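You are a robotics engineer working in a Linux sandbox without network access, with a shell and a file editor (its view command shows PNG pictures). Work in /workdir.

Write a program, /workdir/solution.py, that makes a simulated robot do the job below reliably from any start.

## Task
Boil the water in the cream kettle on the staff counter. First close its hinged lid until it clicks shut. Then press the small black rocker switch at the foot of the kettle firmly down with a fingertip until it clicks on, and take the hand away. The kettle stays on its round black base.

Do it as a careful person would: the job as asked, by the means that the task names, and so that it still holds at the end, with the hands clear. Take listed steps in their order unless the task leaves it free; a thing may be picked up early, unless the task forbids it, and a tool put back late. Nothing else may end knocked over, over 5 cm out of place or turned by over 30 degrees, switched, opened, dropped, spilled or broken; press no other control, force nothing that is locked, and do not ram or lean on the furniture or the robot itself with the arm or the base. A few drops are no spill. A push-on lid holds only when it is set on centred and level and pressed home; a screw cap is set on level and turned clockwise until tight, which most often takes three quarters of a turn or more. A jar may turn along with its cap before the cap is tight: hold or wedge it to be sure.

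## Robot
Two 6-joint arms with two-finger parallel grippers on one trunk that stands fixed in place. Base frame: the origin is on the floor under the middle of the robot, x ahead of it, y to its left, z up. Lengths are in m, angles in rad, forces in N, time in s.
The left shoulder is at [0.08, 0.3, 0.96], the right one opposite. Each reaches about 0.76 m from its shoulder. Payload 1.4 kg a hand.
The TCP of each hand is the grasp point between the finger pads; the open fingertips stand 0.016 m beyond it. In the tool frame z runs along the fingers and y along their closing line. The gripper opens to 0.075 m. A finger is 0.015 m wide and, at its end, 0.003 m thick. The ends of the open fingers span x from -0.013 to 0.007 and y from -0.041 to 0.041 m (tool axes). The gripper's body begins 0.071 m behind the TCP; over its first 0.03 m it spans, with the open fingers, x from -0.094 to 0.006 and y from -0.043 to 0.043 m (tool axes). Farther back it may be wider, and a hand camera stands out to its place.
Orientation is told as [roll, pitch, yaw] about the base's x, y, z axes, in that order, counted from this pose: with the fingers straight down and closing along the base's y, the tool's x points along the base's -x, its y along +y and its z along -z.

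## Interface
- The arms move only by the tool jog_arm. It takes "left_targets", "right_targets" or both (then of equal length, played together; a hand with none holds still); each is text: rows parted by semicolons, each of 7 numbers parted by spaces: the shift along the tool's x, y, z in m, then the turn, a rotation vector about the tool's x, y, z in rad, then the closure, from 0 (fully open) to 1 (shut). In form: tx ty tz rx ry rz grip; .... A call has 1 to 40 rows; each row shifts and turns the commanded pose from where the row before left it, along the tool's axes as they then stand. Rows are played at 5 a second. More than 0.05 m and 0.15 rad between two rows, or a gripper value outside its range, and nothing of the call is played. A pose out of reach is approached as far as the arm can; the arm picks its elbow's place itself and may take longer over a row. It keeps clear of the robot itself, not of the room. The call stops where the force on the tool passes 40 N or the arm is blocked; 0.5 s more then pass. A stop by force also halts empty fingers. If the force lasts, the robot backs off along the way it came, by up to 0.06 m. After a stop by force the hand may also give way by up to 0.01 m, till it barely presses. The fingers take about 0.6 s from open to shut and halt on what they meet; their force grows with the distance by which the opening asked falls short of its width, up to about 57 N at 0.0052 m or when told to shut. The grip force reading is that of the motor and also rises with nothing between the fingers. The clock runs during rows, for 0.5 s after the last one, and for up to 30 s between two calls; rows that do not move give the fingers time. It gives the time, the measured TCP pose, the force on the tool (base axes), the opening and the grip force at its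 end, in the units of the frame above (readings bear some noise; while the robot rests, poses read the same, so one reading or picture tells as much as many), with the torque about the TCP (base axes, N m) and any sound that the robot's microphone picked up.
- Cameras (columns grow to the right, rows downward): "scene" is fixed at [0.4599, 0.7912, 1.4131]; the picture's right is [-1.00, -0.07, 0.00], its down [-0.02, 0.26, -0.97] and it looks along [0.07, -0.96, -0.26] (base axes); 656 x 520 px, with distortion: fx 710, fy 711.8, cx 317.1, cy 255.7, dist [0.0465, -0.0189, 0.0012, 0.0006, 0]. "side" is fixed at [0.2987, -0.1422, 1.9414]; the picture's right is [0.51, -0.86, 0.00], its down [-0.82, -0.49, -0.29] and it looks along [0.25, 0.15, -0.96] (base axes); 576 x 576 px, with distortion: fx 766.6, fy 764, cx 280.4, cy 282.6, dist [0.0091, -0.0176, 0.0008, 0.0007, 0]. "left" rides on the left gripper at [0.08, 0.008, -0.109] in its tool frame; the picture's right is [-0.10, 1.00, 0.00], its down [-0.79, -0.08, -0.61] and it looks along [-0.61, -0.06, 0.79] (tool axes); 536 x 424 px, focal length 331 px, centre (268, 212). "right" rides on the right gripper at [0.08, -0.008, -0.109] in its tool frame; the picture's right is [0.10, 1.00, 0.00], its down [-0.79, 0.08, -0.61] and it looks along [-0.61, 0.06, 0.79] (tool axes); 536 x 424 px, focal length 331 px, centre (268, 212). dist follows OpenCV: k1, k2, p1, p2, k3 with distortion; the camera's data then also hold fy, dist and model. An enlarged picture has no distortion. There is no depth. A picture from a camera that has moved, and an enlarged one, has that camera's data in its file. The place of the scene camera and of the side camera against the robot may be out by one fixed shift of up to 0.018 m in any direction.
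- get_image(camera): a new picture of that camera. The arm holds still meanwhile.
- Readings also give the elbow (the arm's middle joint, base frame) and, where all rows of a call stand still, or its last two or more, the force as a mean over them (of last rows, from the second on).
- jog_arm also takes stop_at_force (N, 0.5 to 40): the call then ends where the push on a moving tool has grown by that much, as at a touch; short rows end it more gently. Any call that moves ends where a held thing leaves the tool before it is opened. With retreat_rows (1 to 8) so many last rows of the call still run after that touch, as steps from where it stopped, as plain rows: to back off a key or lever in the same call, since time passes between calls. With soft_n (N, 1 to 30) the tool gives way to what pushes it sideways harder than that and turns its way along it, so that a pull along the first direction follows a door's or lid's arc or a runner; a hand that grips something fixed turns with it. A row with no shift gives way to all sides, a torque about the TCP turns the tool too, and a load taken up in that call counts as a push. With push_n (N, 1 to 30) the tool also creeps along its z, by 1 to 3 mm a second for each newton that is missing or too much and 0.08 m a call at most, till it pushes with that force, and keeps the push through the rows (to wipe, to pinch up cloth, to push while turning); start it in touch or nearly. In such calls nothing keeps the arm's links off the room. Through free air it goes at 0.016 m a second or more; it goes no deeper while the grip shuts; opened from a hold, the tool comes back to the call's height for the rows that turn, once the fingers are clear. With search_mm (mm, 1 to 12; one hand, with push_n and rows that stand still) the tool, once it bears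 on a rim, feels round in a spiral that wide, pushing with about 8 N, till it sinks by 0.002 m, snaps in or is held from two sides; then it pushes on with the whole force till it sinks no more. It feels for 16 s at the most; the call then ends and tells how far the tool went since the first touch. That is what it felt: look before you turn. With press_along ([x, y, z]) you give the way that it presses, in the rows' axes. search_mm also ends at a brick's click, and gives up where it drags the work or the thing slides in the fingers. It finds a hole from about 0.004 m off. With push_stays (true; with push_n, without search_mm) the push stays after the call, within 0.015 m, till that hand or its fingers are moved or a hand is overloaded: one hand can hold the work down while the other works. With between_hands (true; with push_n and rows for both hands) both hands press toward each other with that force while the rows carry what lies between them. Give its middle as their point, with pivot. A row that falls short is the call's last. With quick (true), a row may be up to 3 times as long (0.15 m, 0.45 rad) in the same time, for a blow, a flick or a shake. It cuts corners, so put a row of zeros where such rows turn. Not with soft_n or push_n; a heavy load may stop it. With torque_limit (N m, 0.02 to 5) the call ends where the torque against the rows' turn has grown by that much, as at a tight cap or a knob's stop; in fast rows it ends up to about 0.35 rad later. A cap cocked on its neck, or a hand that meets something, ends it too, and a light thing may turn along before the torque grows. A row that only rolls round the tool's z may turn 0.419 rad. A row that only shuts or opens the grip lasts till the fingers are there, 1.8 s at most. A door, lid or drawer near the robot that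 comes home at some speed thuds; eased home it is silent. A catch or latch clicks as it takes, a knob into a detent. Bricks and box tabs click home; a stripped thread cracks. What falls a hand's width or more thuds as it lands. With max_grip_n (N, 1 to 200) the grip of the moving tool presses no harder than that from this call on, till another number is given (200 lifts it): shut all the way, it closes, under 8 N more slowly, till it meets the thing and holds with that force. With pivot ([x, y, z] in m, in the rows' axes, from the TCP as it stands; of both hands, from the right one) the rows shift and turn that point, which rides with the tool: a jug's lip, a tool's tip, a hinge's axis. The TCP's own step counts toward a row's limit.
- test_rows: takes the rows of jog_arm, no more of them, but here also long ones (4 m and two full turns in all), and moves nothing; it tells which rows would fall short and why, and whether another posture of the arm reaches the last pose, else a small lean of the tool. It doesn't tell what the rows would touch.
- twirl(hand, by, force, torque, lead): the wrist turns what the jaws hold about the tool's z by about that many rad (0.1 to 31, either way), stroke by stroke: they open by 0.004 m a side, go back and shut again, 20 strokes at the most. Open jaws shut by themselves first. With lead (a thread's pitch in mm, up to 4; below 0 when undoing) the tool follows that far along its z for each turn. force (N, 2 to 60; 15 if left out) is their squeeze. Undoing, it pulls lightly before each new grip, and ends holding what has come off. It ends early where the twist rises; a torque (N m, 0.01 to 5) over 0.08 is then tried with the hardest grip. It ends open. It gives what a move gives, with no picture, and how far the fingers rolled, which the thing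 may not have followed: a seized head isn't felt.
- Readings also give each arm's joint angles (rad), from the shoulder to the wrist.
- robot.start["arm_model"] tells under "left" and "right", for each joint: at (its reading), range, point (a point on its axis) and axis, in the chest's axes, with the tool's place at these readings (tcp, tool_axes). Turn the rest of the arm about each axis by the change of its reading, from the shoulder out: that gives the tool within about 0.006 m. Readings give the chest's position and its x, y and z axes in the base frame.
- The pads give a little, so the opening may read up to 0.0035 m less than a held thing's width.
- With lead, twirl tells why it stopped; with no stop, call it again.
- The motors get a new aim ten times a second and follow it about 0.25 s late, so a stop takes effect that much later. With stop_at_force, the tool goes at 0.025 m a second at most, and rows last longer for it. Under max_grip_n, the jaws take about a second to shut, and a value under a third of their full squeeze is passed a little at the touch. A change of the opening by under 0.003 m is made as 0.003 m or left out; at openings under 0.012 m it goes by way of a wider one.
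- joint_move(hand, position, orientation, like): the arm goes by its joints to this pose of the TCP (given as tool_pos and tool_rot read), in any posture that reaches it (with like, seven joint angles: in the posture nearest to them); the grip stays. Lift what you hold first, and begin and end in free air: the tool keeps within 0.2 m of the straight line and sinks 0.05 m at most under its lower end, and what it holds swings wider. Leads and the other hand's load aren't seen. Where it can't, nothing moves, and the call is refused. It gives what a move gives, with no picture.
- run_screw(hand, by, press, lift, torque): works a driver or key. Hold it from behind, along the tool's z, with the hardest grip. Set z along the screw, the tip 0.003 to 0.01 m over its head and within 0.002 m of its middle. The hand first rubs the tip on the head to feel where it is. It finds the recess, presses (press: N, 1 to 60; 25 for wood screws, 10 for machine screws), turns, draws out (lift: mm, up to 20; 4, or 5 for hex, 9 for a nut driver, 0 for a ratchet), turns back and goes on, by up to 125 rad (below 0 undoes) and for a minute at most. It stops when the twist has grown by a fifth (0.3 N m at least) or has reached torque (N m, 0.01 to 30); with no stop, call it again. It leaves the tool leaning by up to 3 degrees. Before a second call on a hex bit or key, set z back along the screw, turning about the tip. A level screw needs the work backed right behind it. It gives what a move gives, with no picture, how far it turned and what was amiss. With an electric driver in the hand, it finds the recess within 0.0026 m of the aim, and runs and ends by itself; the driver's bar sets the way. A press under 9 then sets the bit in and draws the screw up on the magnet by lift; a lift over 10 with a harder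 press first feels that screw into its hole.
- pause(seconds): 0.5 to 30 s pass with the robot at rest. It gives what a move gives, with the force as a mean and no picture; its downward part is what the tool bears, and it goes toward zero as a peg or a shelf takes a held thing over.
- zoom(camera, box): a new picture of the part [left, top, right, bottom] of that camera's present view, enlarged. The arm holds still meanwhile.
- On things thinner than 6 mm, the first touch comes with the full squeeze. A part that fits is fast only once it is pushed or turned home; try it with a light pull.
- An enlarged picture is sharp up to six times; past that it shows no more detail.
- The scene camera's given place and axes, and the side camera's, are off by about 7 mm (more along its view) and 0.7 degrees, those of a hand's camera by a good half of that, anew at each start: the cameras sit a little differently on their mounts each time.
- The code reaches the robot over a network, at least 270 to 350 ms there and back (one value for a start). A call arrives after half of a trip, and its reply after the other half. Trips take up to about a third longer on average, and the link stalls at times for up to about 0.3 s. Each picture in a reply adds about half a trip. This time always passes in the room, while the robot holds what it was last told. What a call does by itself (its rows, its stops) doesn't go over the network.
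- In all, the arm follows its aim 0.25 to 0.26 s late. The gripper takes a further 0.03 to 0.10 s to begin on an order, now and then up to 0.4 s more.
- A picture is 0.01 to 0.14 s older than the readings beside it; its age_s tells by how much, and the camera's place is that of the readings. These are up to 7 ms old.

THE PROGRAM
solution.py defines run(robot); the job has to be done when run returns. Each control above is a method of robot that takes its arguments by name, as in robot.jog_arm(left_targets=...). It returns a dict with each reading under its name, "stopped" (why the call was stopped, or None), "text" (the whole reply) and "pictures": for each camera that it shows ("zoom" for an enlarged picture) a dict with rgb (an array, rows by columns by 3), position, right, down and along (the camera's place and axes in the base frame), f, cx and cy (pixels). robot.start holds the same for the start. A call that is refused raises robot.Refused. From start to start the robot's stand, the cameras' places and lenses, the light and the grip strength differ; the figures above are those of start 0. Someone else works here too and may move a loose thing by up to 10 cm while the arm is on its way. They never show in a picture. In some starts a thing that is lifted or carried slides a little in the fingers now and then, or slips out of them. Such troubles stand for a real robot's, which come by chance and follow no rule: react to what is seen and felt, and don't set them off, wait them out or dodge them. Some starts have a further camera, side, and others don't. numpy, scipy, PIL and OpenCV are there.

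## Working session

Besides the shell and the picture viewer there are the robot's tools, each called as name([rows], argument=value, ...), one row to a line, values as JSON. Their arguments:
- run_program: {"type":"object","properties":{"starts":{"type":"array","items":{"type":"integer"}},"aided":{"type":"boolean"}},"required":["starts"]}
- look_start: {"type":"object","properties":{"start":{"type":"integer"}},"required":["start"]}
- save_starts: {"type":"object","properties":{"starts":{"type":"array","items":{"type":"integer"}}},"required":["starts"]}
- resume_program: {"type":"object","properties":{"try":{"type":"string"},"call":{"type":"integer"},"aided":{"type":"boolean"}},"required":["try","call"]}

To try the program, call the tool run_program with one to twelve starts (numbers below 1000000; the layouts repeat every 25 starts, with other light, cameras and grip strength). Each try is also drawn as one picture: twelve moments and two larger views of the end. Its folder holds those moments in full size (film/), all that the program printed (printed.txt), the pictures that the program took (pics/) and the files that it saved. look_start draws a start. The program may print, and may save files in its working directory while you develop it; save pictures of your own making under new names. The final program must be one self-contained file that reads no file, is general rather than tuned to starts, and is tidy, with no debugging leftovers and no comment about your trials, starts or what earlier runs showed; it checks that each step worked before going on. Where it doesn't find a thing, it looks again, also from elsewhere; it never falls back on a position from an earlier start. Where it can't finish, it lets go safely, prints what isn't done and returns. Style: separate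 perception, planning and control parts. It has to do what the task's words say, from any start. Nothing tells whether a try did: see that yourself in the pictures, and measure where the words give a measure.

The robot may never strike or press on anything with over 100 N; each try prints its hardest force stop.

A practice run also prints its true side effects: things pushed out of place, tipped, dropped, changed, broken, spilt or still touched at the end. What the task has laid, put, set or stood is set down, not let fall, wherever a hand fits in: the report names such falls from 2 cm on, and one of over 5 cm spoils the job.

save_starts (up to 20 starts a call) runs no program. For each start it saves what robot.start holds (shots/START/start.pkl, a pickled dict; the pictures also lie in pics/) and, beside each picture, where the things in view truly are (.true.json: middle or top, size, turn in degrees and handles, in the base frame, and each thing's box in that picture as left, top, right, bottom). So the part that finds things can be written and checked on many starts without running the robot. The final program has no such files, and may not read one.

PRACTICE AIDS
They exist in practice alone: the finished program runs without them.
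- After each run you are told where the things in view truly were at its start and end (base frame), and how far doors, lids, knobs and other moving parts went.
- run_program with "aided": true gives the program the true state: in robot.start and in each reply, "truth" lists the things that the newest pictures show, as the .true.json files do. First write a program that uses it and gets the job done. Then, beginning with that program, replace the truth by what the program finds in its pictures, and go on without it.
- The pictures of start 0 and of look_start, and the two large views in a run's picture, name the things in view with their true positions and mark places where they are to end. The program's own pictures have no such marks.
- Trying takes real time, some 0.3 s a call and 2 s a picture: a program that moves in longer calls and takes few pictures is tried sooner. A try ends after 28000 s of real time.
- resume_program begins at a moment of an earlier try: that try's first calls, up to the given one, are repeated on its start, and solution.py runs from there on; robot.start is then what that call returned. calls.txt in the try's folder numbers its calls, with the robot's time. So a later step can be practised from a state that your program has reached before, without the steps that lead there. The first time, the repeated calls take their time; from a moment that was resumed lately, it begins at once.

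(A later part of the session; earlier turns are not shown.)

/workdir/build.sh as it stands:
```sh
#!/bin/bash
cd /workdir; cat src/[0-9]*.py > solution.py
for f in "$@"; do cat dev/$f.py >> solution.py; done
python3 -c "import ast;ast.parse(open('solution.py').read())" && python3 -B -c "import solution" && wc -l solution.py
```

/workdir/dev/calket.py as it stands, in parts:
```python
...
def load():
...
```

```bash
cd /workdir && sed -n '/latch_route/,/switch_route/p' runs/014_start44/trace.txt | cut -c1-120 | head -40; sed -n '/latch_route/,/switch_route/p' runs/011_start15/trace.txt | cut -c1-260 | head -42; grep -h "!! move" runs/011*/trace.txt | cut -c1-250; grep -h -o "latch [lr][0-9]* \[[^]]*\] [0-9.]*N c1" runs/0{08,09,10,12,13,14}*/printed.txt | awk '{print $(NF-1)}' | sort -n | uniq -c
```

```text
latch_route ('left', -26, 15)
     move left 38.5 [ 61.1  98.7 257.4] [1.6, -1.1, 1.1] 
   stayed right True 200/213 0.6 [-0.5 -0.3 -0.1] -0.2
   refine left f331 True 127/132 s0.7 [ 0.687 -0.003  0.868] [89.8  2.   0.8] [ 2. -1. -5.] [ 0.9 -0.8  3. ] glow 0 tip 
     move left 41.8 [ 24.9  24.2 250.8] [-12.9, 5.5, -7.0] 
   stayed right True 199/213 1.2 [-1.  -0.6 -0.1] -0.2
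   refine left f331 True 174/183 s0.3 [ 0.687 -0.004  0.867] [89.8  2.3  0.8] [ 1. -0. -5.] [ 0.9 -0.9  3.1] glow 0 tip 
     move left 44.0 [ 25.4  22.  249.3] [1.6, -1.4, 2.3] 
     move left 45.1 [ 25.3  21.7 231. ] [-5.9, 1.8, -2.6] 
     move left 46.1 [ 24.7  20.7 224.9] [7.9, -4.1, 3.1] 
   stayed right True 200/213 1.1 [-0.8 -0.6 -0.1] -0.2
    F [-0.  -0.2 -2. ]
     move left 49.3 [ 25.   19.5 222.7] [1.8, -1.1, 1.6] 
    F [-0.  -0.3 -4. ]
     move left 52.0 [ 25.5  21.1 221.4] [-1.3, 0.9, 1.9] 
    F [-0.  -0.5 -6. ]
     move left 54.6 [ 25.7  21.9 219.5] [-7.1, 4.1, 1.9] 
    F [-0.  -0.6 -8. ]
     move left 57.3 [ 25.9  20.9 218.9] [5.5, -1.7, 9.8] 
    F [ -0.   -0.8 -10. ]
     move left 59.9 [ 27.4  22.4 215.8] [-3.1, 1.7, 7.9] 
    F [ -0.  -1. -12.]
     move left 62.6 [ 27.6  21.5 214.4] [2.7, -0.1, 12.4] 
    F [ -0.   -1.1 -14. ]
     move left 65.2 [ 28.   21.7 212.9] [3.3, 0.8, 14.0] 
    F [ -0.   -1.3 -16. ]
     move left 67.7 [ 28.6  21.9 208.7] [-0.6, 3.1, 12.8] click
     move left 70.9 [ 28.   19.2 220. ] [-3.5, 1.3, -3.1] 
     move left 72.8 [ 32.1  28.3 245.2] [-0.9, 1.0, -2.7] 
     move left 74.6 [ 74.5 120.  263.7] [5.7, -2.8, 2.0] 
     move left 76.9 [120.6 255.6 213.8] [-3.7, 2.7, -6.1] 
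     move right 77.9 [-128.4  256.2  205.5] [1.0, 1.1, 1.7] 
   follow right f331 True 235/283 s0.2 [ 0.687 -0.004  0.867] [89.8  0.2  1.1] [ 0. -5.  1.] [0.9 3.2 0.7] glow 2 tip [-
   follow right f556 True 379/426 s0.3 [ 0.686 -0.004  0.867] [89.8  0.   2.2] [-0. -5.  0.] [0.9 3.4 0.7] glow 3 tip [-
     move left 80.2 [121.1 255.5 213.8] [-3.1, 1.8, -2.6] 
   follow left f331 True 279/307 s0.4 [ 0.687 -0.005  0.867] [89.9  0.5  0.8] [ 2. -1. -5.] [ 0.8 -0.7  3.2] glow 4 tip 
   follow left f556 True 439/479 s0.2 [ 0.687 -0.004  0.867] [89.9  0.3  0.8] [ 2. -1. -4.] [ 0.9 -0.7  3.1] glow 4 tip 
switch_route ('right', 25, 48)
latch_route ('left', -22, 20)
     move left 40.0 [ 55.5 101.3 263. ] [-9.7, 2.6, -4.7] 
   refine left f331 True 74/135 s1.5 [0.68  0.049 0.851] [90.1  2.9 -0.2] [ 10.  -7. -12.] [ 2.1 -4.6  1.8] glow 0 tip [ 53.9 101.3 268.7] true 2.8 0.0
     move left 42.6 [ 23.6  24.9 249. ] [-9.2, 2.6, -4.8] 
   refine left f331 True 174/191 s1.2 [0.682 0.047 0.852] [89.6  2.8 -0.2] [  9.  -5. -14.] [ 1.8 -4.6  2.1] glow 0 tip [ 28.7  27.1 249.8] true 2.8 0.0
     move left 44.4 [ 28.   24.7 242.4] [-7.5, 1.9, -3.4] 
     move left 45.5 [ 26.6  21.8 237.9] [-5.7, 1.6, -1.3] 
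     move left 46.6 [ 25.5  19.6 236.3] [6.4, -1.6, 4.3] 
     move left 47.7 [ 24.9  18.3 224.7] [8.3, -2.6, 4.1] 
   refine right f331 True 197/227 s0.9 [0.68  0.047 0.852] [89.4  2.8  0.1] [7. 2. 9.] [2.  5.3 0.1] glow 3 tip [-145.2  254.8  183.1] true 2.7 0.0
    F [-0.  -0.2 -2. ]
     move left 49.9 [ 24.7  18.1 223.2] [1.9, -0.4, 2.1] 
    F [-0.  -0.3 -4. ]
     move left 51.6 [ 25.1  19.2 221.9] [4.5, -1.9, 5.1] 
    F [-0.  -0.5 -6. ]
     move left 53.3 [ 25.8  20.6 218.1] [-0.2, -0.1, 4.8] 
    F [-0.  -0.6 -8. ]
     move left 54.9 [ 26.  20. 217.] [0.6, 1.9, 6.1] 
    F [ -0.   -0.8 -10. ]
     move left 56.7 [ 27.5  19.9 214.5] [-3.9, 1.8, 6.6] 
    F [ -0.  -1. -12.]
     move left 58.3 [ 27.8  20.7 213.9] [-0.6, 3.6, 11.2] 
    F [ -0.   -1.1 -14. ]
     move left 60.0 [ 27.5  20.6 212.9] [0.1, 3.5, 12.3] 
    F [ -0.   -1.3 -16. ]
     move left 61.7 [ 27.3  21.  212.4] [-1.9, 4.3, 12.5] 
    F [ -0.   -1.4 -18. ]
     move left 63.4 [ 27.6  21.7 209.2] [4.3, 3.0, 18.0] 
    F [ -0.   -1.6 -20. ]
   !! move the left arm stopped: stopped in row 4 (left hand): the arm was blocked (hand on something outside); the commanded pose is now the measured one
   !! press the left arm stopped: stopped in row 4 (left hand): the arm was blocked (hand on something outside); the commanded pose is now the measured one
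     move left 67.6 [ 31.3  28.8 228.1] [-2.5, 1.2, -2.2] 
     move left 69.5 [ 33.9  36.5 260.8] [-4.0, 1.0, -4.1] 
     move left 71.3 [ 70.3 127.3 286.7] [8.7, -2.5, 6.0] 
     move left 73.6 [ 95.7 272.3 223.9] [1.7, -0.2, -0.1] 
     move right 75.8 [-146.7  253.1  187.3] [-2.7, -0.5, -2.8] 
   follow right f331 True 227/271 s0.3 [0.68  0.047 0.852] [89.4 -0.3  0.5] [8. 2. 9.] [ 1.9  5.1 -0. ] glow 2 tip [-146.4  252.9  187.3] true -0.0 0.0
   follow right f556 True 366/436 s0.3 [0.68  0.047 0.852] [89.4  0.2  1.6] [8. 2. 9.] [ 1.9  5.1 -0.1] glow 3 tip [-146.1  252.6  186.7] true -0.0 0.0
     move left 78.3 [ 93.8 267.7 224.4] [3.8, -0.8, 2.8] 
   follow left f331 True 292/322 s1.0 [0.682 0.046 0.852] [89.3 -0.2 -0.2] [ 11.  -5. -11.] [ 1.9 -4.1  2.3] glow 2 tip [ 94.8 270.  219.2] true -0.0 0.0
   follow left f543 True 441/503 s1.0 [0.683 0.045 0.853] [89.4  0.1  0.3] [14. -5. -9.] [ 1.9 -4.6  2.5] glow 2 tip [ 95.4 271.  216.5] true -0.0 0.0
switch_route ('right', 29, 48)
   !! move the right arm stopped: out of reach
   !! move the left arm stopped: stopped in row 4 (left hand): the arm was blocked (hand on something outside); the commanded pose is now the measured one
   !! move the left arm stopped: stopped in row 4 (left hand): the arm was blocked (hand on something outside); the commanded pose is now the measured one
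      4 6.0N
     13 8.0N
      7 10.0N
     10 12.0N
      8 14.0N
      1 16.0N
```

```bash
cd /workdir && grep -l "push_n" runs/*/solution.py | head; python3 - <<'E'
import pickle,numpy as np
L=pickle.load(open('runs/011_start15/log.pkl','rb'))
for i,e in enumerate(L):
    if e[0]=='jog_arm' and e[2]['stopped']:
        print(e[1]);print(e[2]['text'][:1500]);
        for f in L[i-10:i]:
            if f[0]=='jog_arm': print(f[2]['left_tool_pos'],f[2]['left_tool_rot'],f[2]['left_force'],f[2]['left_torque'],f[2]['left_joint angles'])
        break
E
```

```text
{'left_targets': '0.00522 -0.00081 0.00140 0.00092 0.01800 -0.00122 1.00000; 0.00519 -0.00080 0.00150 0.00092 0.01800 -0.00122 1.00000; 0.00516 -0.00079 0.00159 0.00092 0.01800 -0.00122 1.00000; 0.00514 -0.00078 0.00168 0.00092 0.01800 -0.00122 1.00000'}
t: 65.7
left_tool_pos: [0.6695, 0.0851, 1.0785]
left_tool_rot: [0.035, -1.262, -0.367]
left_force: [-9.0, 3.1, -2.3]
left_torque: [-0.01, -0.06, 0.07]
left_grip_width: 0.0
left_finger_force: 40.3
left_joint angles: [0.342, 0.649, 0.0, 1.072, 0.159, 1.585, -0.007]
left_elbow: [0.229, 0.24, 1.1699]
right_tool_pos: [0.4298, -0.0875, 1.0718]
right_tool_rot: [0.004, -0.658, 0.515]
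right_force: [-1.3, 0.0, -1.2]
right_torque: [-0.02, 0.0, 0.0]
right_grip_width: 0.0749
right_finger_force: 0.0
right_joint angles: [0.522, 0.199, 0.0, 1.33, 0.955, 1.573, 0.005]
right_elbow: [0.123, -0.264, 1.2192]
left joints allow a turn about the tool's z of: [1.92, -2.094]
chest position: [-0.0002, -0.0002, 0.96]
chest axes: [[1.0, -0.0002, 0.0002], [0.0002, 1.0, 0.0], [-0.0002, 0.0, 1.0]]
stops so far: 1
stopped in row 4 (left hand): the arm was blocked (hand on something outside); the commanded pose is now the measured one
[0.6655, 0.0829, 1.0749] [0.007, -1.229, -0.395] [1.9, -0.4, 2.1] [-0.01, 0.0, -0.04] [0.332, 0.656, 0.0, 1.045, 0.211, 1.518, -0.021]
[0.6644, 0.0833, 1.0737] [0.009, -1.222, -0.396] [4.5, -1.9, 5.1] [0.01, -0.08, -0.02] [0.333, 0.656, 0.0, 1.044, 0.222, 1.52, -0.021]
[0.663, 0.084, 1.0699] [0.01, -1.208, -0.396] [-0.2, -0.1, 4.8] [-0.05, -0.11, -0.01] [0.333, 0.656, 0.0, 1.047, 0.232, 1.524, -0.023]
[0.6635, 0.0842, 1.0688] [0.018, -1.21, -0.398] [0.6, 1.9, 6.1] [-0.07, -0.17, 0.0] [0.333, 0.656, 0.0, 1.052, 0.225, 1.527, -0.023]
[0.6636, 0.0858, 1.0663] [0.023, -1.206, -0.394] [-3.9, 1.8, 6.6] [-0.05, -0.23, 0.03] [0.333, 0.654, 0.0, 1.061, 0.22, 1.536, -0.023]
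[0.6627, 0.0861, 1.0657] [0.017, -1.199, -0.386] [-0.6, 3.6, 11.2] [-0.1, -0.25, 0.01] [0.333, 0.654, 0.0, 1.058, 0.23, 1.539, -0.019]
[0.6628, 0.0858, 1.0648] [0.026, -1.197, -0.388] [0.1, 3.5, 12.3] [-0.05, -0.27, -0.01] [0.337, 0.656, 0.0, 1.058, 0.23, 1.548, -0.019]
[0.6623, 0.0856, 1.0643] [0.024, -1.192, -0.377] [-1.9, 4.3, 12.5] [-0.11, -0.37, 0.01] [0.34, 0.658, 0.0, 1.054, 0.239, 1.56, -0.014]
[0.6615, 0.0859, 1.0611] [0.021, -1.182, -0.373] [4.3, 3.0, 18.0] [-0.04, -0.3, -0.03] [0.34, 0.66, 0.0, 1.054, 0.246, 1.562, -0.012]
```

```bash
cd /workdir && ./build.sh && grep -n -i -E "truth|pickle|open\(|debug|trial|hook|print\(" solution.py; python3 -m pyflakes solution.py 2>&1 | head; python3 - <<'E'
import ast,re,collections
s=open('solution.py').read();t=ast.parse(s)
names=[n.name for n in ast.walk(t) if isinstance(n,(ast.FunctionDef,ast.ClassDef))]+[x.id for n in t.body if isinstance(n,ast.Assign) for g in n.targets for x in ast.walk(g) if isinstance(x,ast.Name)]
print('unused:',[n for n in names if len(re.findall(r'\b%s\b'%n,s))<2])
E
```

```text
930 solution.py
820:                print(f"While trying to {action.purpose}, {setback}; looking again.")
928:        print(f"Not done: {', '.join(action.purpose for action in job.remaining)} ({reason}).")
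930:        print("Done: the lid is latched, the kettle is switched on and the hands are clear.")
python3.13: No module named pyflakes
unused: []
```

run_program(starts=[50,351,1202,4853,9104,23455,61006,140007,333308,487659,702210,865411])

```text
start 50: the program ran to its end; ended at 96 s after 71 calls; force stops 0; side effects: none; picture: runs/015_start50/film.png
truly, at the start (base frame, m): kettle lid middle [0.691, -0.103, 1.132], turned to 81.8 degrees (shut 0.0, open 82.0); kettle switch middle [0.593, -0.105, 0.898], turned to -0.0 degrees (shut 0.0, open 14.0); mug middle [0.72, -0.4, 0.907], turned -155.0 degrees; kettle middle [0.69, -0.081, 0.974], turned -90.0 degrees; kettle base middle [0.69, -0.05, 0.871], turned -90.0 degrees; mug middle [0.72, -0.55, 0.907], turned -129.0 degrees; spoon drawer middle [0.718, 0.5, 0.718], slid to 0.0 (shut 0.0, open 0.36)
truly, at the end (base frame, m): kettle lid middle [0.691, -0.053, 1.075], turned to -0.0 degrees (shut 0.0, open 82.0); kettle switch middle [0.595, -0.105, 0.889], turned to 14.0 degrees (shut 0.0, open 14.0); kettle middle [0.69, -0.081, 0.974], turned -90.0 degrees; kettle base middle [0.69, -0.05, 0.871], turned -90.0 degrees; microwave timer dial middle [0.74, 0.326, 0.957], turned to 0.0 degrees (shut 0.0, open 300.0); mug middle [0.72, -0.4, 0.907], turned -155.0 degrees
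truly, parts that move: kettle lid turns from 0 (shut) to 82 (open) degrees: 81.8 at the start, -0 to 81.8 on the way, -0 at the end; kettle switch turns from 0 (shut) to 14 (open) degrees: -0 at the start, -0 to 14 on the way, 14 at the end; spoon drawer slides from 0 (shut) to 360 (open) mm: 0 at the start, 0 to 0 on the way, 0 at the end; microwave timer dial turns from 0 (shut) to 300 (open) degrees: 0 at the start, 0 to 0 on the way, 0 at the end; microwave power dial turns from 0 (shut) to 180 (open) degrees: 180 at the start, 180 to 180 on the way, 180 at the end
Done: the lid is latched, the kettle is switched on and the hands are clear.

start 351: the program ran to its end; ended at 92 s after 71 calls; force stops 0; side effects: none; picture: runs/015_start351/film.png
truly, at the start (base frame, m): kettle lid middle [0.691, -0.003, 1.132], turned to 81.8 degrees (shut 0.0, open 82.0); kettle switch middle [0.593, -0.005, 0.898], turned to -0.0 degrees (shut 0.0, open 14.0); mug middle [0.72, -0.3, 0.907], turned -155.0 degrees; mug middle [0.72, -0.45, 0.907], turned -129.0 degrees; microwave timer dial middle [0.74, 0.427, 0.957], turned to 0.0 degrees (shut 0.0, open 300.0); kettle base middle [0.69, 0.05, 0.871], turned -90.0 degrees; kettle middle [0.69, 0.019, 0.974], turned -90.0 degrees
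truly, at the end (base frame, m): kettle lid middle [0.691, 0.047, 1.075], turned to -0.0 degrees (shut 0.0, open 82.0); kettle switch middle [0.594, -0.005, 0.889], turned to 14.0 degrees (shut 0.0, open 14.0); kettle middle [0.69, 0.019, 0.974], turned -90.0 degrees; kettle base middle [0.69, 0.05, 0.871], turned -90.0 degrees; mug middle [0.72, -0.3, 0.907], turned -155.0 degrees; microwave timer dial middle [0.74, 0.427, 0.957], turned to 0.0 degrees (shut 0.0, open 300.0)
truly, parts that move: kettle lid turns from 0 (shut) to 82 (open) degrees: 81.8 at the start, -0 to 81.8 on the way, -0 at the end; kettle switch turns from 0 (shut) to 14 (open) degrees: -0 at the start, -0 to 14 on the way, 14 at the end; microwave timer dial turns from 0 (shut) to 300 (open) degrees: 0 at the start, 0 to 0 on the way, 0 at the end; microwave power dial turns from 0 (shut) to 180 (open) degrees: 180 at the start, 180 to 180 on the way, 180 at the end
Done: the lid is latched, the kettle is switched on and the hands are clear.

start 1202: the program ran to its end; ended at 105 s after 76 calls; force stops 0; side effects: none; picture: runs/015_start1202/film.png
truly, at the start (base frame, m): kettle lid middle [0.691, -0.053, 1.132], turned to 81.8 degrees (shut 0.0, open 82.0); kettle switch middle [0.593, -0.055, 0.898], turned to -0.0 degrees (shut 0.0, open 14.0); mug middle [0.72, -0.35, 0.907], turned -155.0 degrees; microwave timer dial middle [0.74, 0.377, 0.957], turned to 0.0 degrees (shut 0.0, open 300.0); mug middle [0.72, -0.5, 0.907], turned -129.0 degrees; microwave power dial middle [0.74, 0.377, 1.054], turned to 180.0 degrees (shut 0.0, open 180.0); kettle middle [0.69, -0.031, 0.974], turned -90.0 degrees; kettle base middle [0.69, 0.0, 0.871], turned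 -90.0 degrees; spoon drawer middle [0.718, 0.55, 0.718], slid to 0.0 (shut 0.0, open 0.36)
truly, at the end (base frame, m): kettle lid middle [0.691, -0.003, 1.075], turned to -0.0 degrees (shut 0.0, open 82.0); kettle switch middle [0.595, -0.055, 0.889], turned to 14.0 degrees (shut 0.0, open 14.0); kettle middle [0.69, -0.031, 0.974], turned -90.0 degrees; kettle base middle [0.69, 0.0, 0.871], turned -90.0 degrees; microwave power dial middle [0.74, 0.377, 1.054], turned to 180.0 degrees (shut 0.0, open 180.0); microwave timer dial middle [0.74, 0.377, 0.957], turned to 0.0 degrees (shut 0.0, open 300.0); mug middle [0.72, -0.35, 0.907], turned -155.0 degrees
truly, parts that move: kettle lid turns from 0 (shut) to 82 (open) degrees: 81.8 at the start, -0 to 81.8 on the way, -0 at the end; kettle switch turns from 0 (shut) to 14 (open) degrees: -0 at the start, -0 to 14 on the way, 14 at the end; microwave timer dial turns from 0 (shut) to 300 (open) degrees: 0 at the start, 0 to 0 on the way, 0 at the end; microwave power dial turns from 0 (shut) to 180 (open) degrees: 180 at the start, 180 to 180 on the way, 180 at the end; spoon drawer slides from 0 (shut) to 360 (open) mm: 0 at the start, 0 to 0 on the way, 0 at the end
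Done: the lid is latched, the kettle is switched on and the hands are clear.

start 4853: the program ran to its end; ended at 107 s after 77 calls; force stops 0; side effects: none; picture: runs/015_start4853/film.png
truly, at the start (base frame, m): kettle lid middle [0.691, -0.103, 1.132], turned to 81.8 degrees (shut 0.0, open 82.0); kettle switch middle [0.593, -0.105, 0.898], turned to -0.0 degrees (shut 0.0, open 14.0); mug middle [0.72, -0.4, 0.907], turned -155.0 degrees; microwave timer dial middle [0.74, 0.326, 0.957], turned to 0.0 degrees (shut 0.0, open 300.0); kettle middle [0.69, -0.081, 0.974], turned -90.0 degrees; microwave power dial middle [0.74, 0.326, 1.054], turned to 180.0 degrees (shut 0.0, open 180.0); kettle base middle [0.69, -0.05, 0.871], turned -90.0 degrees; mug middle [0.72, -0.55, 0.907], turned -129.0 degrees; spoon drawer middle [0.718, 0.5, 0.718], slid to 0.0 (shut 0.0, open 0.36)
truly, at the end (base frame, m): kettle lid middle [0.691, -0.053, 1.075], turned to -0.0 degrees (shut 0.0, open 82.0); kettle switch middle [0.595, -0.105, 0.889], turned to 14.0 degrees (shut 0.0, open 14.0); kettle middle [0.69, -0.081, 0.974], turned -90.0 degrees; kettle base middle [0.69, -0.05, 0.871], turned -90.0 degrees; microwave power dial middle [0.74, 0.326, 1.054], turned to 180.0 degrees (shut 0.0, open 180.0); microwave timer dial middle [0.74, 0.326, 0.957], turned to 0.0 degrees (shut 0.0, open 300.0); mug middle [0.72, -0.4, 0.907], turned -155.0 degrees
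truly, parts that move: kettle lid turns from 0 (shut) to 82 (open) degrees: 81.8 at the start, -0 to 81.8 on the way, -0 at the end; kettle switch turns from 0 (shut) to 14 (open) degrees: -0 at the start, -0 to 14 on the way, 14 at the end; microwave timer dial turns from 0 (shut) to 300 (open) degrees: 0 at the start, 0 to 0 on the way, 0 at the end; microwave power dial turns from 0 (shut) to 180 (open) degrees: 180 at the start, 180 to 180 on the way, 180 at the end; spoon drawer slides from 0 (shut) to 360 (open) mm: 0 at the start, 0 to 0 on the way, 0 at the end
Done: the lid is latched, the kettle is switched on and the hands are clear.

start 9104: the program ran to its end; ended at 116 s after 80 calls; force stops 0; side effects: none; picture: runs/015_start9104/film.png
truly, at the start (base frame, m): kettle lid middle [0.691, -0.003, 1.132], turned to 81.8 degrees (shut 0.0, open 82.0); kettle switch middle [0.593, -0.005, 0.898], turned to -0.0 degrees (shut 0.0, open 14.0); mug middle [0.72, -0.3, 0.907], turned -155.0 degrees; mug middle [0.72, -0.45, 0.907], turned -129.0 degrees; microwave timer dial middle [0.74, 0.427, 0.957], turned to 0.0 degrees (shut 0.0, open 300.0); kettle base middle [0.69, 0.05, 0.871], turned -90.0 degrees; microwave power dial middle [0.74, 0.427, 1.054], turned to 180.0 degrees (shut 0.0, open 180.0); kettle middle [0.69, 0.019, 0.974], turned -90.0 degrees
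truly, at the end (base frame, m): kettle lid middle [0.691, 0.047, 1.075], turned to -0.0 degrees (shut 0.0, open 82.0); kettle switch middle [0.595, -0.005, 0.889], turned to 14.0 degrees (shut 0.0, open 14.0); kettle middle [0.69, 0.019, 0.974], turned -90.0 degrees; kettle base middle [0.69, 0.05, 0.871], turned -90.0 degrees; mug middle [0.72, -0.3, 0.907], turned -155.0 degrees; microwave power dial middle [0.74, 0.427, 1.054], turned to 180.0 degrees (shut 0.0, open 180.0); microwave timer dial middle [0.74, 0.427, 0.957], turned to 0.0 degrees (shut 0.0, open 300.0)
truly, parts that move: kettle lid turns from 0 (shut) to 82 (open) degrees: 81.8 at the start, -0 to 81.8 on the way, -0 at the end; kettle switch turns from 0 (shut) to 14 (open) degrees: -0 at the start, -0 to 14 on the way, 14 at the end; microwave timer dial turns from 0 (shut) to 300 (open) degrees: 0 at the start, 0 to 0 on the way, 0 at the end; microwave power dial turns from 0 (shut) to 180 (open) degrees: 180 at the start, 180 to 180 on the way, 180 at the end
Done: the lid is latched, the kettle is switched on and the hands are clear.

start 23455: the program ran to its end; ended at 110 s after 77 calls; force stops 0; side effects: none; picture: runs/015_start23455/film.png
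truly, at the start (base frame, m): kettle lid middle [0.691, -0.053, 1.132], turned to 81.8 degrees (shut 0.0, open 82.0); kettle switch middle [0.593, -0.055, 0.898], turned to -0.0 degrees (shut 0.0, open 14.0); mug middle [0.72, -0.35, 0.907], turned -155.0 degrees; microwave timer dial middle [0.74, 0.377, 0.957], turned to 0.0 degrees (shut 0.0, open 300.0); mug middle [0.72, -0.5, 0.907], turned -129.0 degrees; microwave power dial middle [0.74, 0.377, 1.054], turned to 180.0 degrees (shut 0.0, open 180.0); kettle middle [0.69, -0.031, 0.974], turned -90.0 degrees; kettle base middle [0.69, 0.0, 0.871], turned -90.0 degrees; spoon drawer middle [0.718, 0.55, 0.718], slid to 0.0 (shut 0.0, open 0.36)
truly, at the end (base frame, m): kettle lid middle [0.691, -0.003, 1.075], turned to -0.0 degrees (shut 0.0, open 82.0); kettle switch middle [0.595, -0.055, 0.889], turned to 14.0 degrees (shut 0.0, open 14.0); kettle middle [0.69, -0.031, 0.974], turned -90.0 degrees; kettle base middle [0.69, 0.0, 0.871], turned -90.0 degrees; microwave power dial middle [0.74, 0.377, 1.054], turned to 180.0 degrees (shut 0.0, open 180.0); mug middle [0.72, -0.35, 0.907], turned -155.0 degrees; microwave timer dial middle [0.74, 0.377, 0.957], turned to 0.0 degrees (shut 0.0, open 300.0)
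truly, parts that move: kettle lid turns from 0 (shut) to 82 (open) degrees: 81.8 at the start, -0 to 81.8 on the way, -0 at the end; kettle switch turns from 0 (shut) to 14 (open) degrees: -0 at the start, -0 to 14 on the way, 14 at the end; microwave timer dial turns from 0 (shut) to 300 (open) degrees: 0 at the start, 0 to 0 on the way, 0 at the end; microwave power dial turns from 0 (shut) to 180 (open) degrees: 180 at the start, 180 to 180 on the way, 180 at the end; spoon drawer slides from 0 (shut) to 360 (open) mm: 0 at the start, 0 to 0 on the way, 0 at the end
Done: the lid is latched, the kettle is switched on and the hands are clear.

start 61006: the program ran to its end; ended at 97 s after 74 calls; force stops 0; side effects: none; picture: runs/015_start61006/film.png
truly, at the start (base frame, m): kettle lid middle [0.691, -0.103, 1.132], turned to 81.8 degrees (shut 0.0, open 82.0); kettle switch middle [0.593, -0.105, 0.898], turned to -0.0 degrees (shut 0.0, open 14.0); mug middle [0.72, -0.4, 0.907], turned -155.0 degrees; microwave timer dial middle [0.74, 0.326, 0.957], turned to 0.0 degrees (shut 0.0, open 300.0); kettle middle [0.69, -0.081, 0.974], turned -90.0 degrees; microwave power dial middle [0.74, 0.326, 1.054], turned to 180.0 degrees (shut 0.0, open 180.0); kettle base middle [0.69, -0.05, 0.871], turned -90.0 degrees; mug middle [0.72, -0.55, 0.907], turned -129.0 degrees; spoon drawer middle [0.718, 0.5, 0.718], slid to 0.0 (shut 0.0, open 0.36)
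truly, at the end (base frame, m): kettle lid middle [0.691, -0.053, 1.075], turned to -0.0 degrees (shut 0.0, open 82.0); kettle switch middle [0.595, -0.105, 0.889], turned to 14.0 degrees (shut 0.0, open 14.0); kettle middle [0.69, -0.081, 0.974], turned -90.0 degrees; kettle base middle [0.69, -0.05, 0.871], turned -90.0 degrees; microwave power dial middle [0.74, 0.326, 1.054], turned to 180.0 degrees (shut 0.0, open 180.0); microwave timer dial middle [0.74, 0.326, 0.957], turned to 0.0 degrees (shut 0.0, open 300.0); mug middle [0.72, -0.4, 0.907], turned -155.0 degrees
truly, parts that move: kettle lid turns from 0 (shut) to 82 (open) degrees: 81.8 at the start, -0 to 81.8 on the way, -0 at the end; kettle switch turns from 0 (shut) to 14 (open) degrees: -0 at the start, -0 to 14 on the way, 14 at the end; microwave timer dial turns from 0 (shut) to 300 (open) degrees: 0 at the start, 0 to 0 on the way, 0 at the end; microwave power dial turns from 0 (shut) to 180 (open) degrees: 180 at the start, 180 to 180 on the way, 180 at the end; spoon drawer slides from 0 (shut) to 360 (open) mm: 0 at the start, 0 to 0 on the way, 0 at the end
Done: the lid is latched, the kettle is switched on and the hands are clear.

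start 140007: the program ran to its end; ended at 102 s after 75 calls; force stops 0; side effects: none; picture: runs/015_start140007/film.png
truly, at the start (base frame, m): kettle lid middle [0.691, -0.003, 1.132], turned to 81.8 degrees (shut 0.0, open 82.0); kettle switch middle [0.593, -0.005, 0.898], turned to -0.0 degrees (shut 0.0, open 14.0); mug middle [0.72, -0.3, 0.907], turned -155.0 degrees; mug middle [0.72, -0.45, 0.907], turned -129.0 degrees; microwave timer dial middle [0.74, 0.427, 0.957], turned to 0.0 degrees (shut 0.0, open 300.0); kettle base middle [0.69, 0.05, 0.871], turned -90.0 degrees; microwave power dial middle [0.74, 0.427, 1.054], turned to 180.0 degrees (shut 0.0, open 180.0); kettle middle [0.69, 0.019, 0.974], turned -90.0 degrees
truly, at the end (base frame, m): kettle lid middle [0.691, 0.047, 1.075], turned to -0.0 degrees (shut 0.0, open 82.0); kettle switch middle [0.595, -0.005, 0.889], turned to 14.0 degrees (shut 0.0, open 14.0); kettle middle [0.69, 0.019, 0.974], turned -90.0 degrees; kettle base middle [0.69, 0.05, 0.871], turned -90.0 degrees; mug middle [0.72, -0.3, 0.907], turned -155.0 degrees; microwave power dial middle [0.74, 0.427, 1.054], turned to 180.0 degrees (shut 0.0, open 180.0); microwave timer dial middle [0.74, 0.427, 0.957], turned to 0.0 degrees (shut 0.0, open 300.0)
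truly, parts that move: kettle lid turns from 0 (shut) to 82 (open) degrees: 81.8 at the start, -0 to 81.8 on the way, -0 at the end; kettle switch turns from 0 (shut) to 14 (open) degrees: -0 at the start, -0 to 14 on the way, 14 at the end; microwave timer dial turns from 0 (shut) to 300 (open) degrees: 0 at the start, 0 to 0 on the way, 0 at the end; microwave power dial turns from 0 (shut) to 180 (open) degrees: 180 at the start, 180 to 180 on the way, 180 at the end
Done: the lid is latched, the kettle is switched on and the hands are clear.

start 333308: the program ran to its end; ended at 107 s after 75 calls; force stops 0; side effects: none; picture: runs/015_start333308/film.png
truly, at the start (base frame, m): kettle lid middle [0.691, -0.053, 1.132], turned to 81.8 degrees (shut 0.0, open 82.0); kettle switch middle [0.593, -0.055, 0.898], turned to -0.0 degrees (shut 0.0, open 14.0); mug middle [0.72, -0.35, 0.907], turned -155.0 degrees; microwave timer dial middle [0.74, 0.377, 0.957], turned to 0.0 degrees (shut 0.0, open 300.0); mug middle [0.72, -0.5, 0.907], turned -129.0 degrees; microwave power dial middle [0.74, 0.377, 1.054], turned to 180.0 degrees (shut 0.0, open 180.0); kettle middle [0.69, -0.031, 0.974], turned -90.0 degrees; kettle base middle [0.69, 0.0, 0.871], turned -90.0 degrees; spoon drawer middle [0.718, 0.55, 0.718], slid to 0.0 (shut 0.0, open 0.36)
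truly, at the end (base frame, m): kettle lid middle [0.691, -0.003, 1.075], turned to -0.0 degrees (shut 0.0, open 82.0); kettle switch middle [0.595, -0.055, 0.889], turned to 14.0 degrees (shut 0.0, open 14.0); kettle middle [0.69, -0.031, 0.974], turned -90.0 degrees; kettle base middle [0.69, 0.0, 0.871], turned -90.0 degrees; microwave power dial middle [0.74, 0.377, 1.054], turned to 180.0 degrees (shut 0.0, open 180.0); microwave timer dial middle [0.74, 0.377, 0.957], turned to 0.0 degrees (shut 0.0, open 300.0); mug middle [0.72, -0.35, 0.907], turned -155.0 degrees
truly, parts that move: kettle lid turns from 0 (shut) to 82 (open) degrees: 81.8 at the start, -0 to 81.8 on the way, -0 at the end; kettle switch turns from 0 (shut) to 14 (open) degrees: -0 at the start, -0 to 14 on the way, 14 at the end; microwave timer dial turns from 0 (shut) to 300 (open) degrees: 0 at the start, 0 to 0 on the way, 0 at the end; microwave power dial turns from 0 (shut) to 180 (open) degrees: 180 at the start, 180 to 180 on the way, 180 at the end; spoon drawer slides from 0 (shut) to 360 (open) mm: 0 at the start, 0 to 0 on the way, 0 at the end
Done: the lid is latched, the kettle is switched on and the hands are clear.

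start 487659: the program ran to its end; ended at 101 s after 74 calls; force stops 0; side effects: none; picture: runs/015_start487659/film.png
truly, at the start (base frame, m): kettle lid middle [0.691, -0.003, 1.132], turned to 81.8 degrees (shut 0.0, open 82.0); kettle switch middle [0.593, -0.005, 0.898], turned to -0.0 degrees (shut 0.0, open 14.0); mug middle [0.72, -0.3, 0.907], turned -155.0 degrees; mug middle [0.72, -0.45, 0.907], turned -129.0 degrees; microwave timer dial middle [0.74, 0.427, 0.957], turned to 0.0 degrees (shut 0.0, open 300.0); kettle base middle [0.69, 0.05, 0.871], turned -90.0 degrees; microwave power dial middle [0.74, 0.427, 1.054], turned to 180.0 degrees (shut 0.0, open 180.0); kettle middle [0.69, 0.019, 0.974], turned -90.0 degrees
truly, at the end (base frame, m): kettle lid middle [0.691, 0.047, 1.075], turned to -0.0 degrees (shut 0.0, open 82.0); kettle switch middle [0.595, -0.005, 0.889], turned to 14.0 degrees (shut 0.0, open 14.0); kettle middle [0.69, 0.019, 0.974], turned -90.0 degrees; kettle base middle [0.69, 0.05, 0.871], turned -90.0 degrees; mug middle [0.72, -0.3, 0.907], turned -155.0 degrees; microwave power dial middle [0.74, 0.427, 1.054], turned to 180.0 degrees (shut 0.0, open 180.0); microwave timer dial middle [0.74, 0.427, 0.957], turned to 0.0 degrees (shut 0.0, open 300.0)
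truly, parts that move: kettle lid turns from 0 (shut) to 82 (open) degrees: 81.8 at the start, -0 to 81.8 on the way, -0 at the end; kettle switch turns from 0 (shut) to 14 (open) degrees: -0 at the start, -0 to 14 on the way, 14 at the end; microwave timer dial turns from 0 (shut) to 300 (open) degrees: 0 at the start, 0 to 0 on the way, 0 at the end; microwave power dial turns from 0 (shut) to 180 (open) degrees: 180 at the start, 180 to 180 on the way, 180 at the end
Done: the lid is latched, the kettle is switched on and the hands are clear.

start 702210: the program ran to its end; ended at 106 s after 75 calls; force stops 0; side effects: none; picture: runs/015_start702210/film.png
truly, at the start (base frame, m): kettle lid middle [0.691, -0.053, 1.132], turned to 81.8 degrees (shut 0.0, open 82.0); kettle switch middle [0.593, -0.055, 0.898], turned to -0.0 degrees (shut 0.0, open 14.0); mug middle [0.72, -0.35, 0.907], turned -155.0 degrees; microwave timer dial middle [0.74, 0.377, 0.957], turned to 0.0 degrees (shut 0.0, open 300.0); mug middle [0.72, -0.5, 0.907], turned -129.0 degrees; microwave power dial middle [0.74, 0.377, 1.054], turned to 180.0 degrees (shut 0.0, open 180.0); kettle middle [0.69, -0.031, 0.974], turned -90.0 degrees; kettle base middle [0.69, 0.0, 0.871], turned -90.0 degrees; spoon drawer middle [0.718, 0.55, 0.718], slid to 0.0 (shut 0.0, open 0.36)
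truly, at the end (base frame, m): kettle lid middle [0.691, -0.003, 1.075], turned to -0.0 degrees (shut 0.0, open 82.0); kettle switch middle [0.595, -0.055, 0.889], turned to 14.0 degrees (shut 0.0, open 14.0); kettle middle [0.69, -0.031, 0.974], turned -90.0 degrees; kettle base middle [0.69, 0.0, 0.871], turned -90.0 degrees; microwave power dial middle [0.74, 0.377, 1.054], turned to 180.0 degrees (shut 0.0, open 180.0); mug middle [0.72, -0.35, 0.907], turned -155.0 degrees; microwave timer dial middle [0.74, 0.377, 0.957], turned to 0.0 degrees (shut 0.0, open 300.0)
truly, parts that move: kettle lid turns from 0 (shut) to 82 (open) degrees: 81.8 at the start, -0 to 81.8 on the way, -0 at the end; kettle switch turns from 0 (shut) to 14 (open) degrees: -0 at the start, -0 to 14 on the way, 14 at the end; microwave timer dial turns from 0 (shut) to 300 (open) degrees: 0 at the start, 0 to 0 on the way, 0 at the end; microwave power dial turns from 0 (shut) to 180 (open) degrees: 180 at the start, 180 to 180 on the way, 180 at the end; spoon drawer slides from 0 (shut) to 360 (open) mm: 0 at the start, 0 to 0 on the way, 0 at the end
Done: the lid is latched, the kettle is switched on and the hands are clear.

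start 865411: the program ran to its end; ended at 101 s after 73 calls; force stops 0; side effects: none; picture: runs/015_start865411/film.png
truly, at the start (base frame, m): kettle lid middle [0.691, -0.003, 1.132], turned to 81.8 degrees (shut 0.0, open 82.0); kettle switch middle [0.593, -0.005, 0.898], turned to -0.0 degrees (shut 0.0, open 14.0); mug middle [0.72, -0.3, 0.907], turned -155.0 degrees; mug middle [0.72, -0.45, 0.907], turned -129.0 degrees; microwave timer dial middle [0.74, 0.427, 0.957], turned to 0.0 degrees (shut 0.0, open 300.0); kettle base middle [0.69, 0.05, 0.871], turned -90.0 degrees; microwave power dial middle [0.74, 0.427, 1.054], turned to 180.0 degrees (shut 0.0, open 180.0); kettle middle [0.69, 0.019, 0.974], turned -90.0 degrees
truly, at the end (base frame, m): kettle lid middle [0.691, 0.047, 1.075], turned to -0.0 degrees (shut 0.0, open 82.0); kettle switch middle [0.595, -0.005, 0.889], turned to 14.0 degrees (shut 0.0, open 14.0); kettle middle [0.69, 0.019, 0.974], turned -90.0 degrees; kettle base middle [0.69, 0.05, 0.871], turned -90.0 degrees; mug middle [0.72, -0.3, 0.907], turned -155.0 degrees; microwave power dial middle [0.74, 0.427, 1.054], turned to 180.0 degrees (shut 0.0, open 180.0); microwave timer dial middle [0.74, 0.427, 0.957], turned to 0.0 degrees (shut 0.0, open 300.0)
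truly, parts that move: kettle lid turns from 0 (shut) to 82 (open) degrees: 81.8 at the start, -0 to 81.8 on the way, -0 at the end; kettle switch turns from 0 (shut) to 14 (open) degrees: -0 at the start, -0 to 14 on the way, 14 at the end; microwave timer dial turns from 0 (shut) to 300 (open) degrees: 0 at the start, 0 to 0 on the way, 0 at the end; microwave power dial turns from 0 (shut) to 180 (open) degrees: 180 at the start, 180 to 180 on the way, 180 at the end
Done: the lid is latched, the kettle is switched on and the hands are clear.
```

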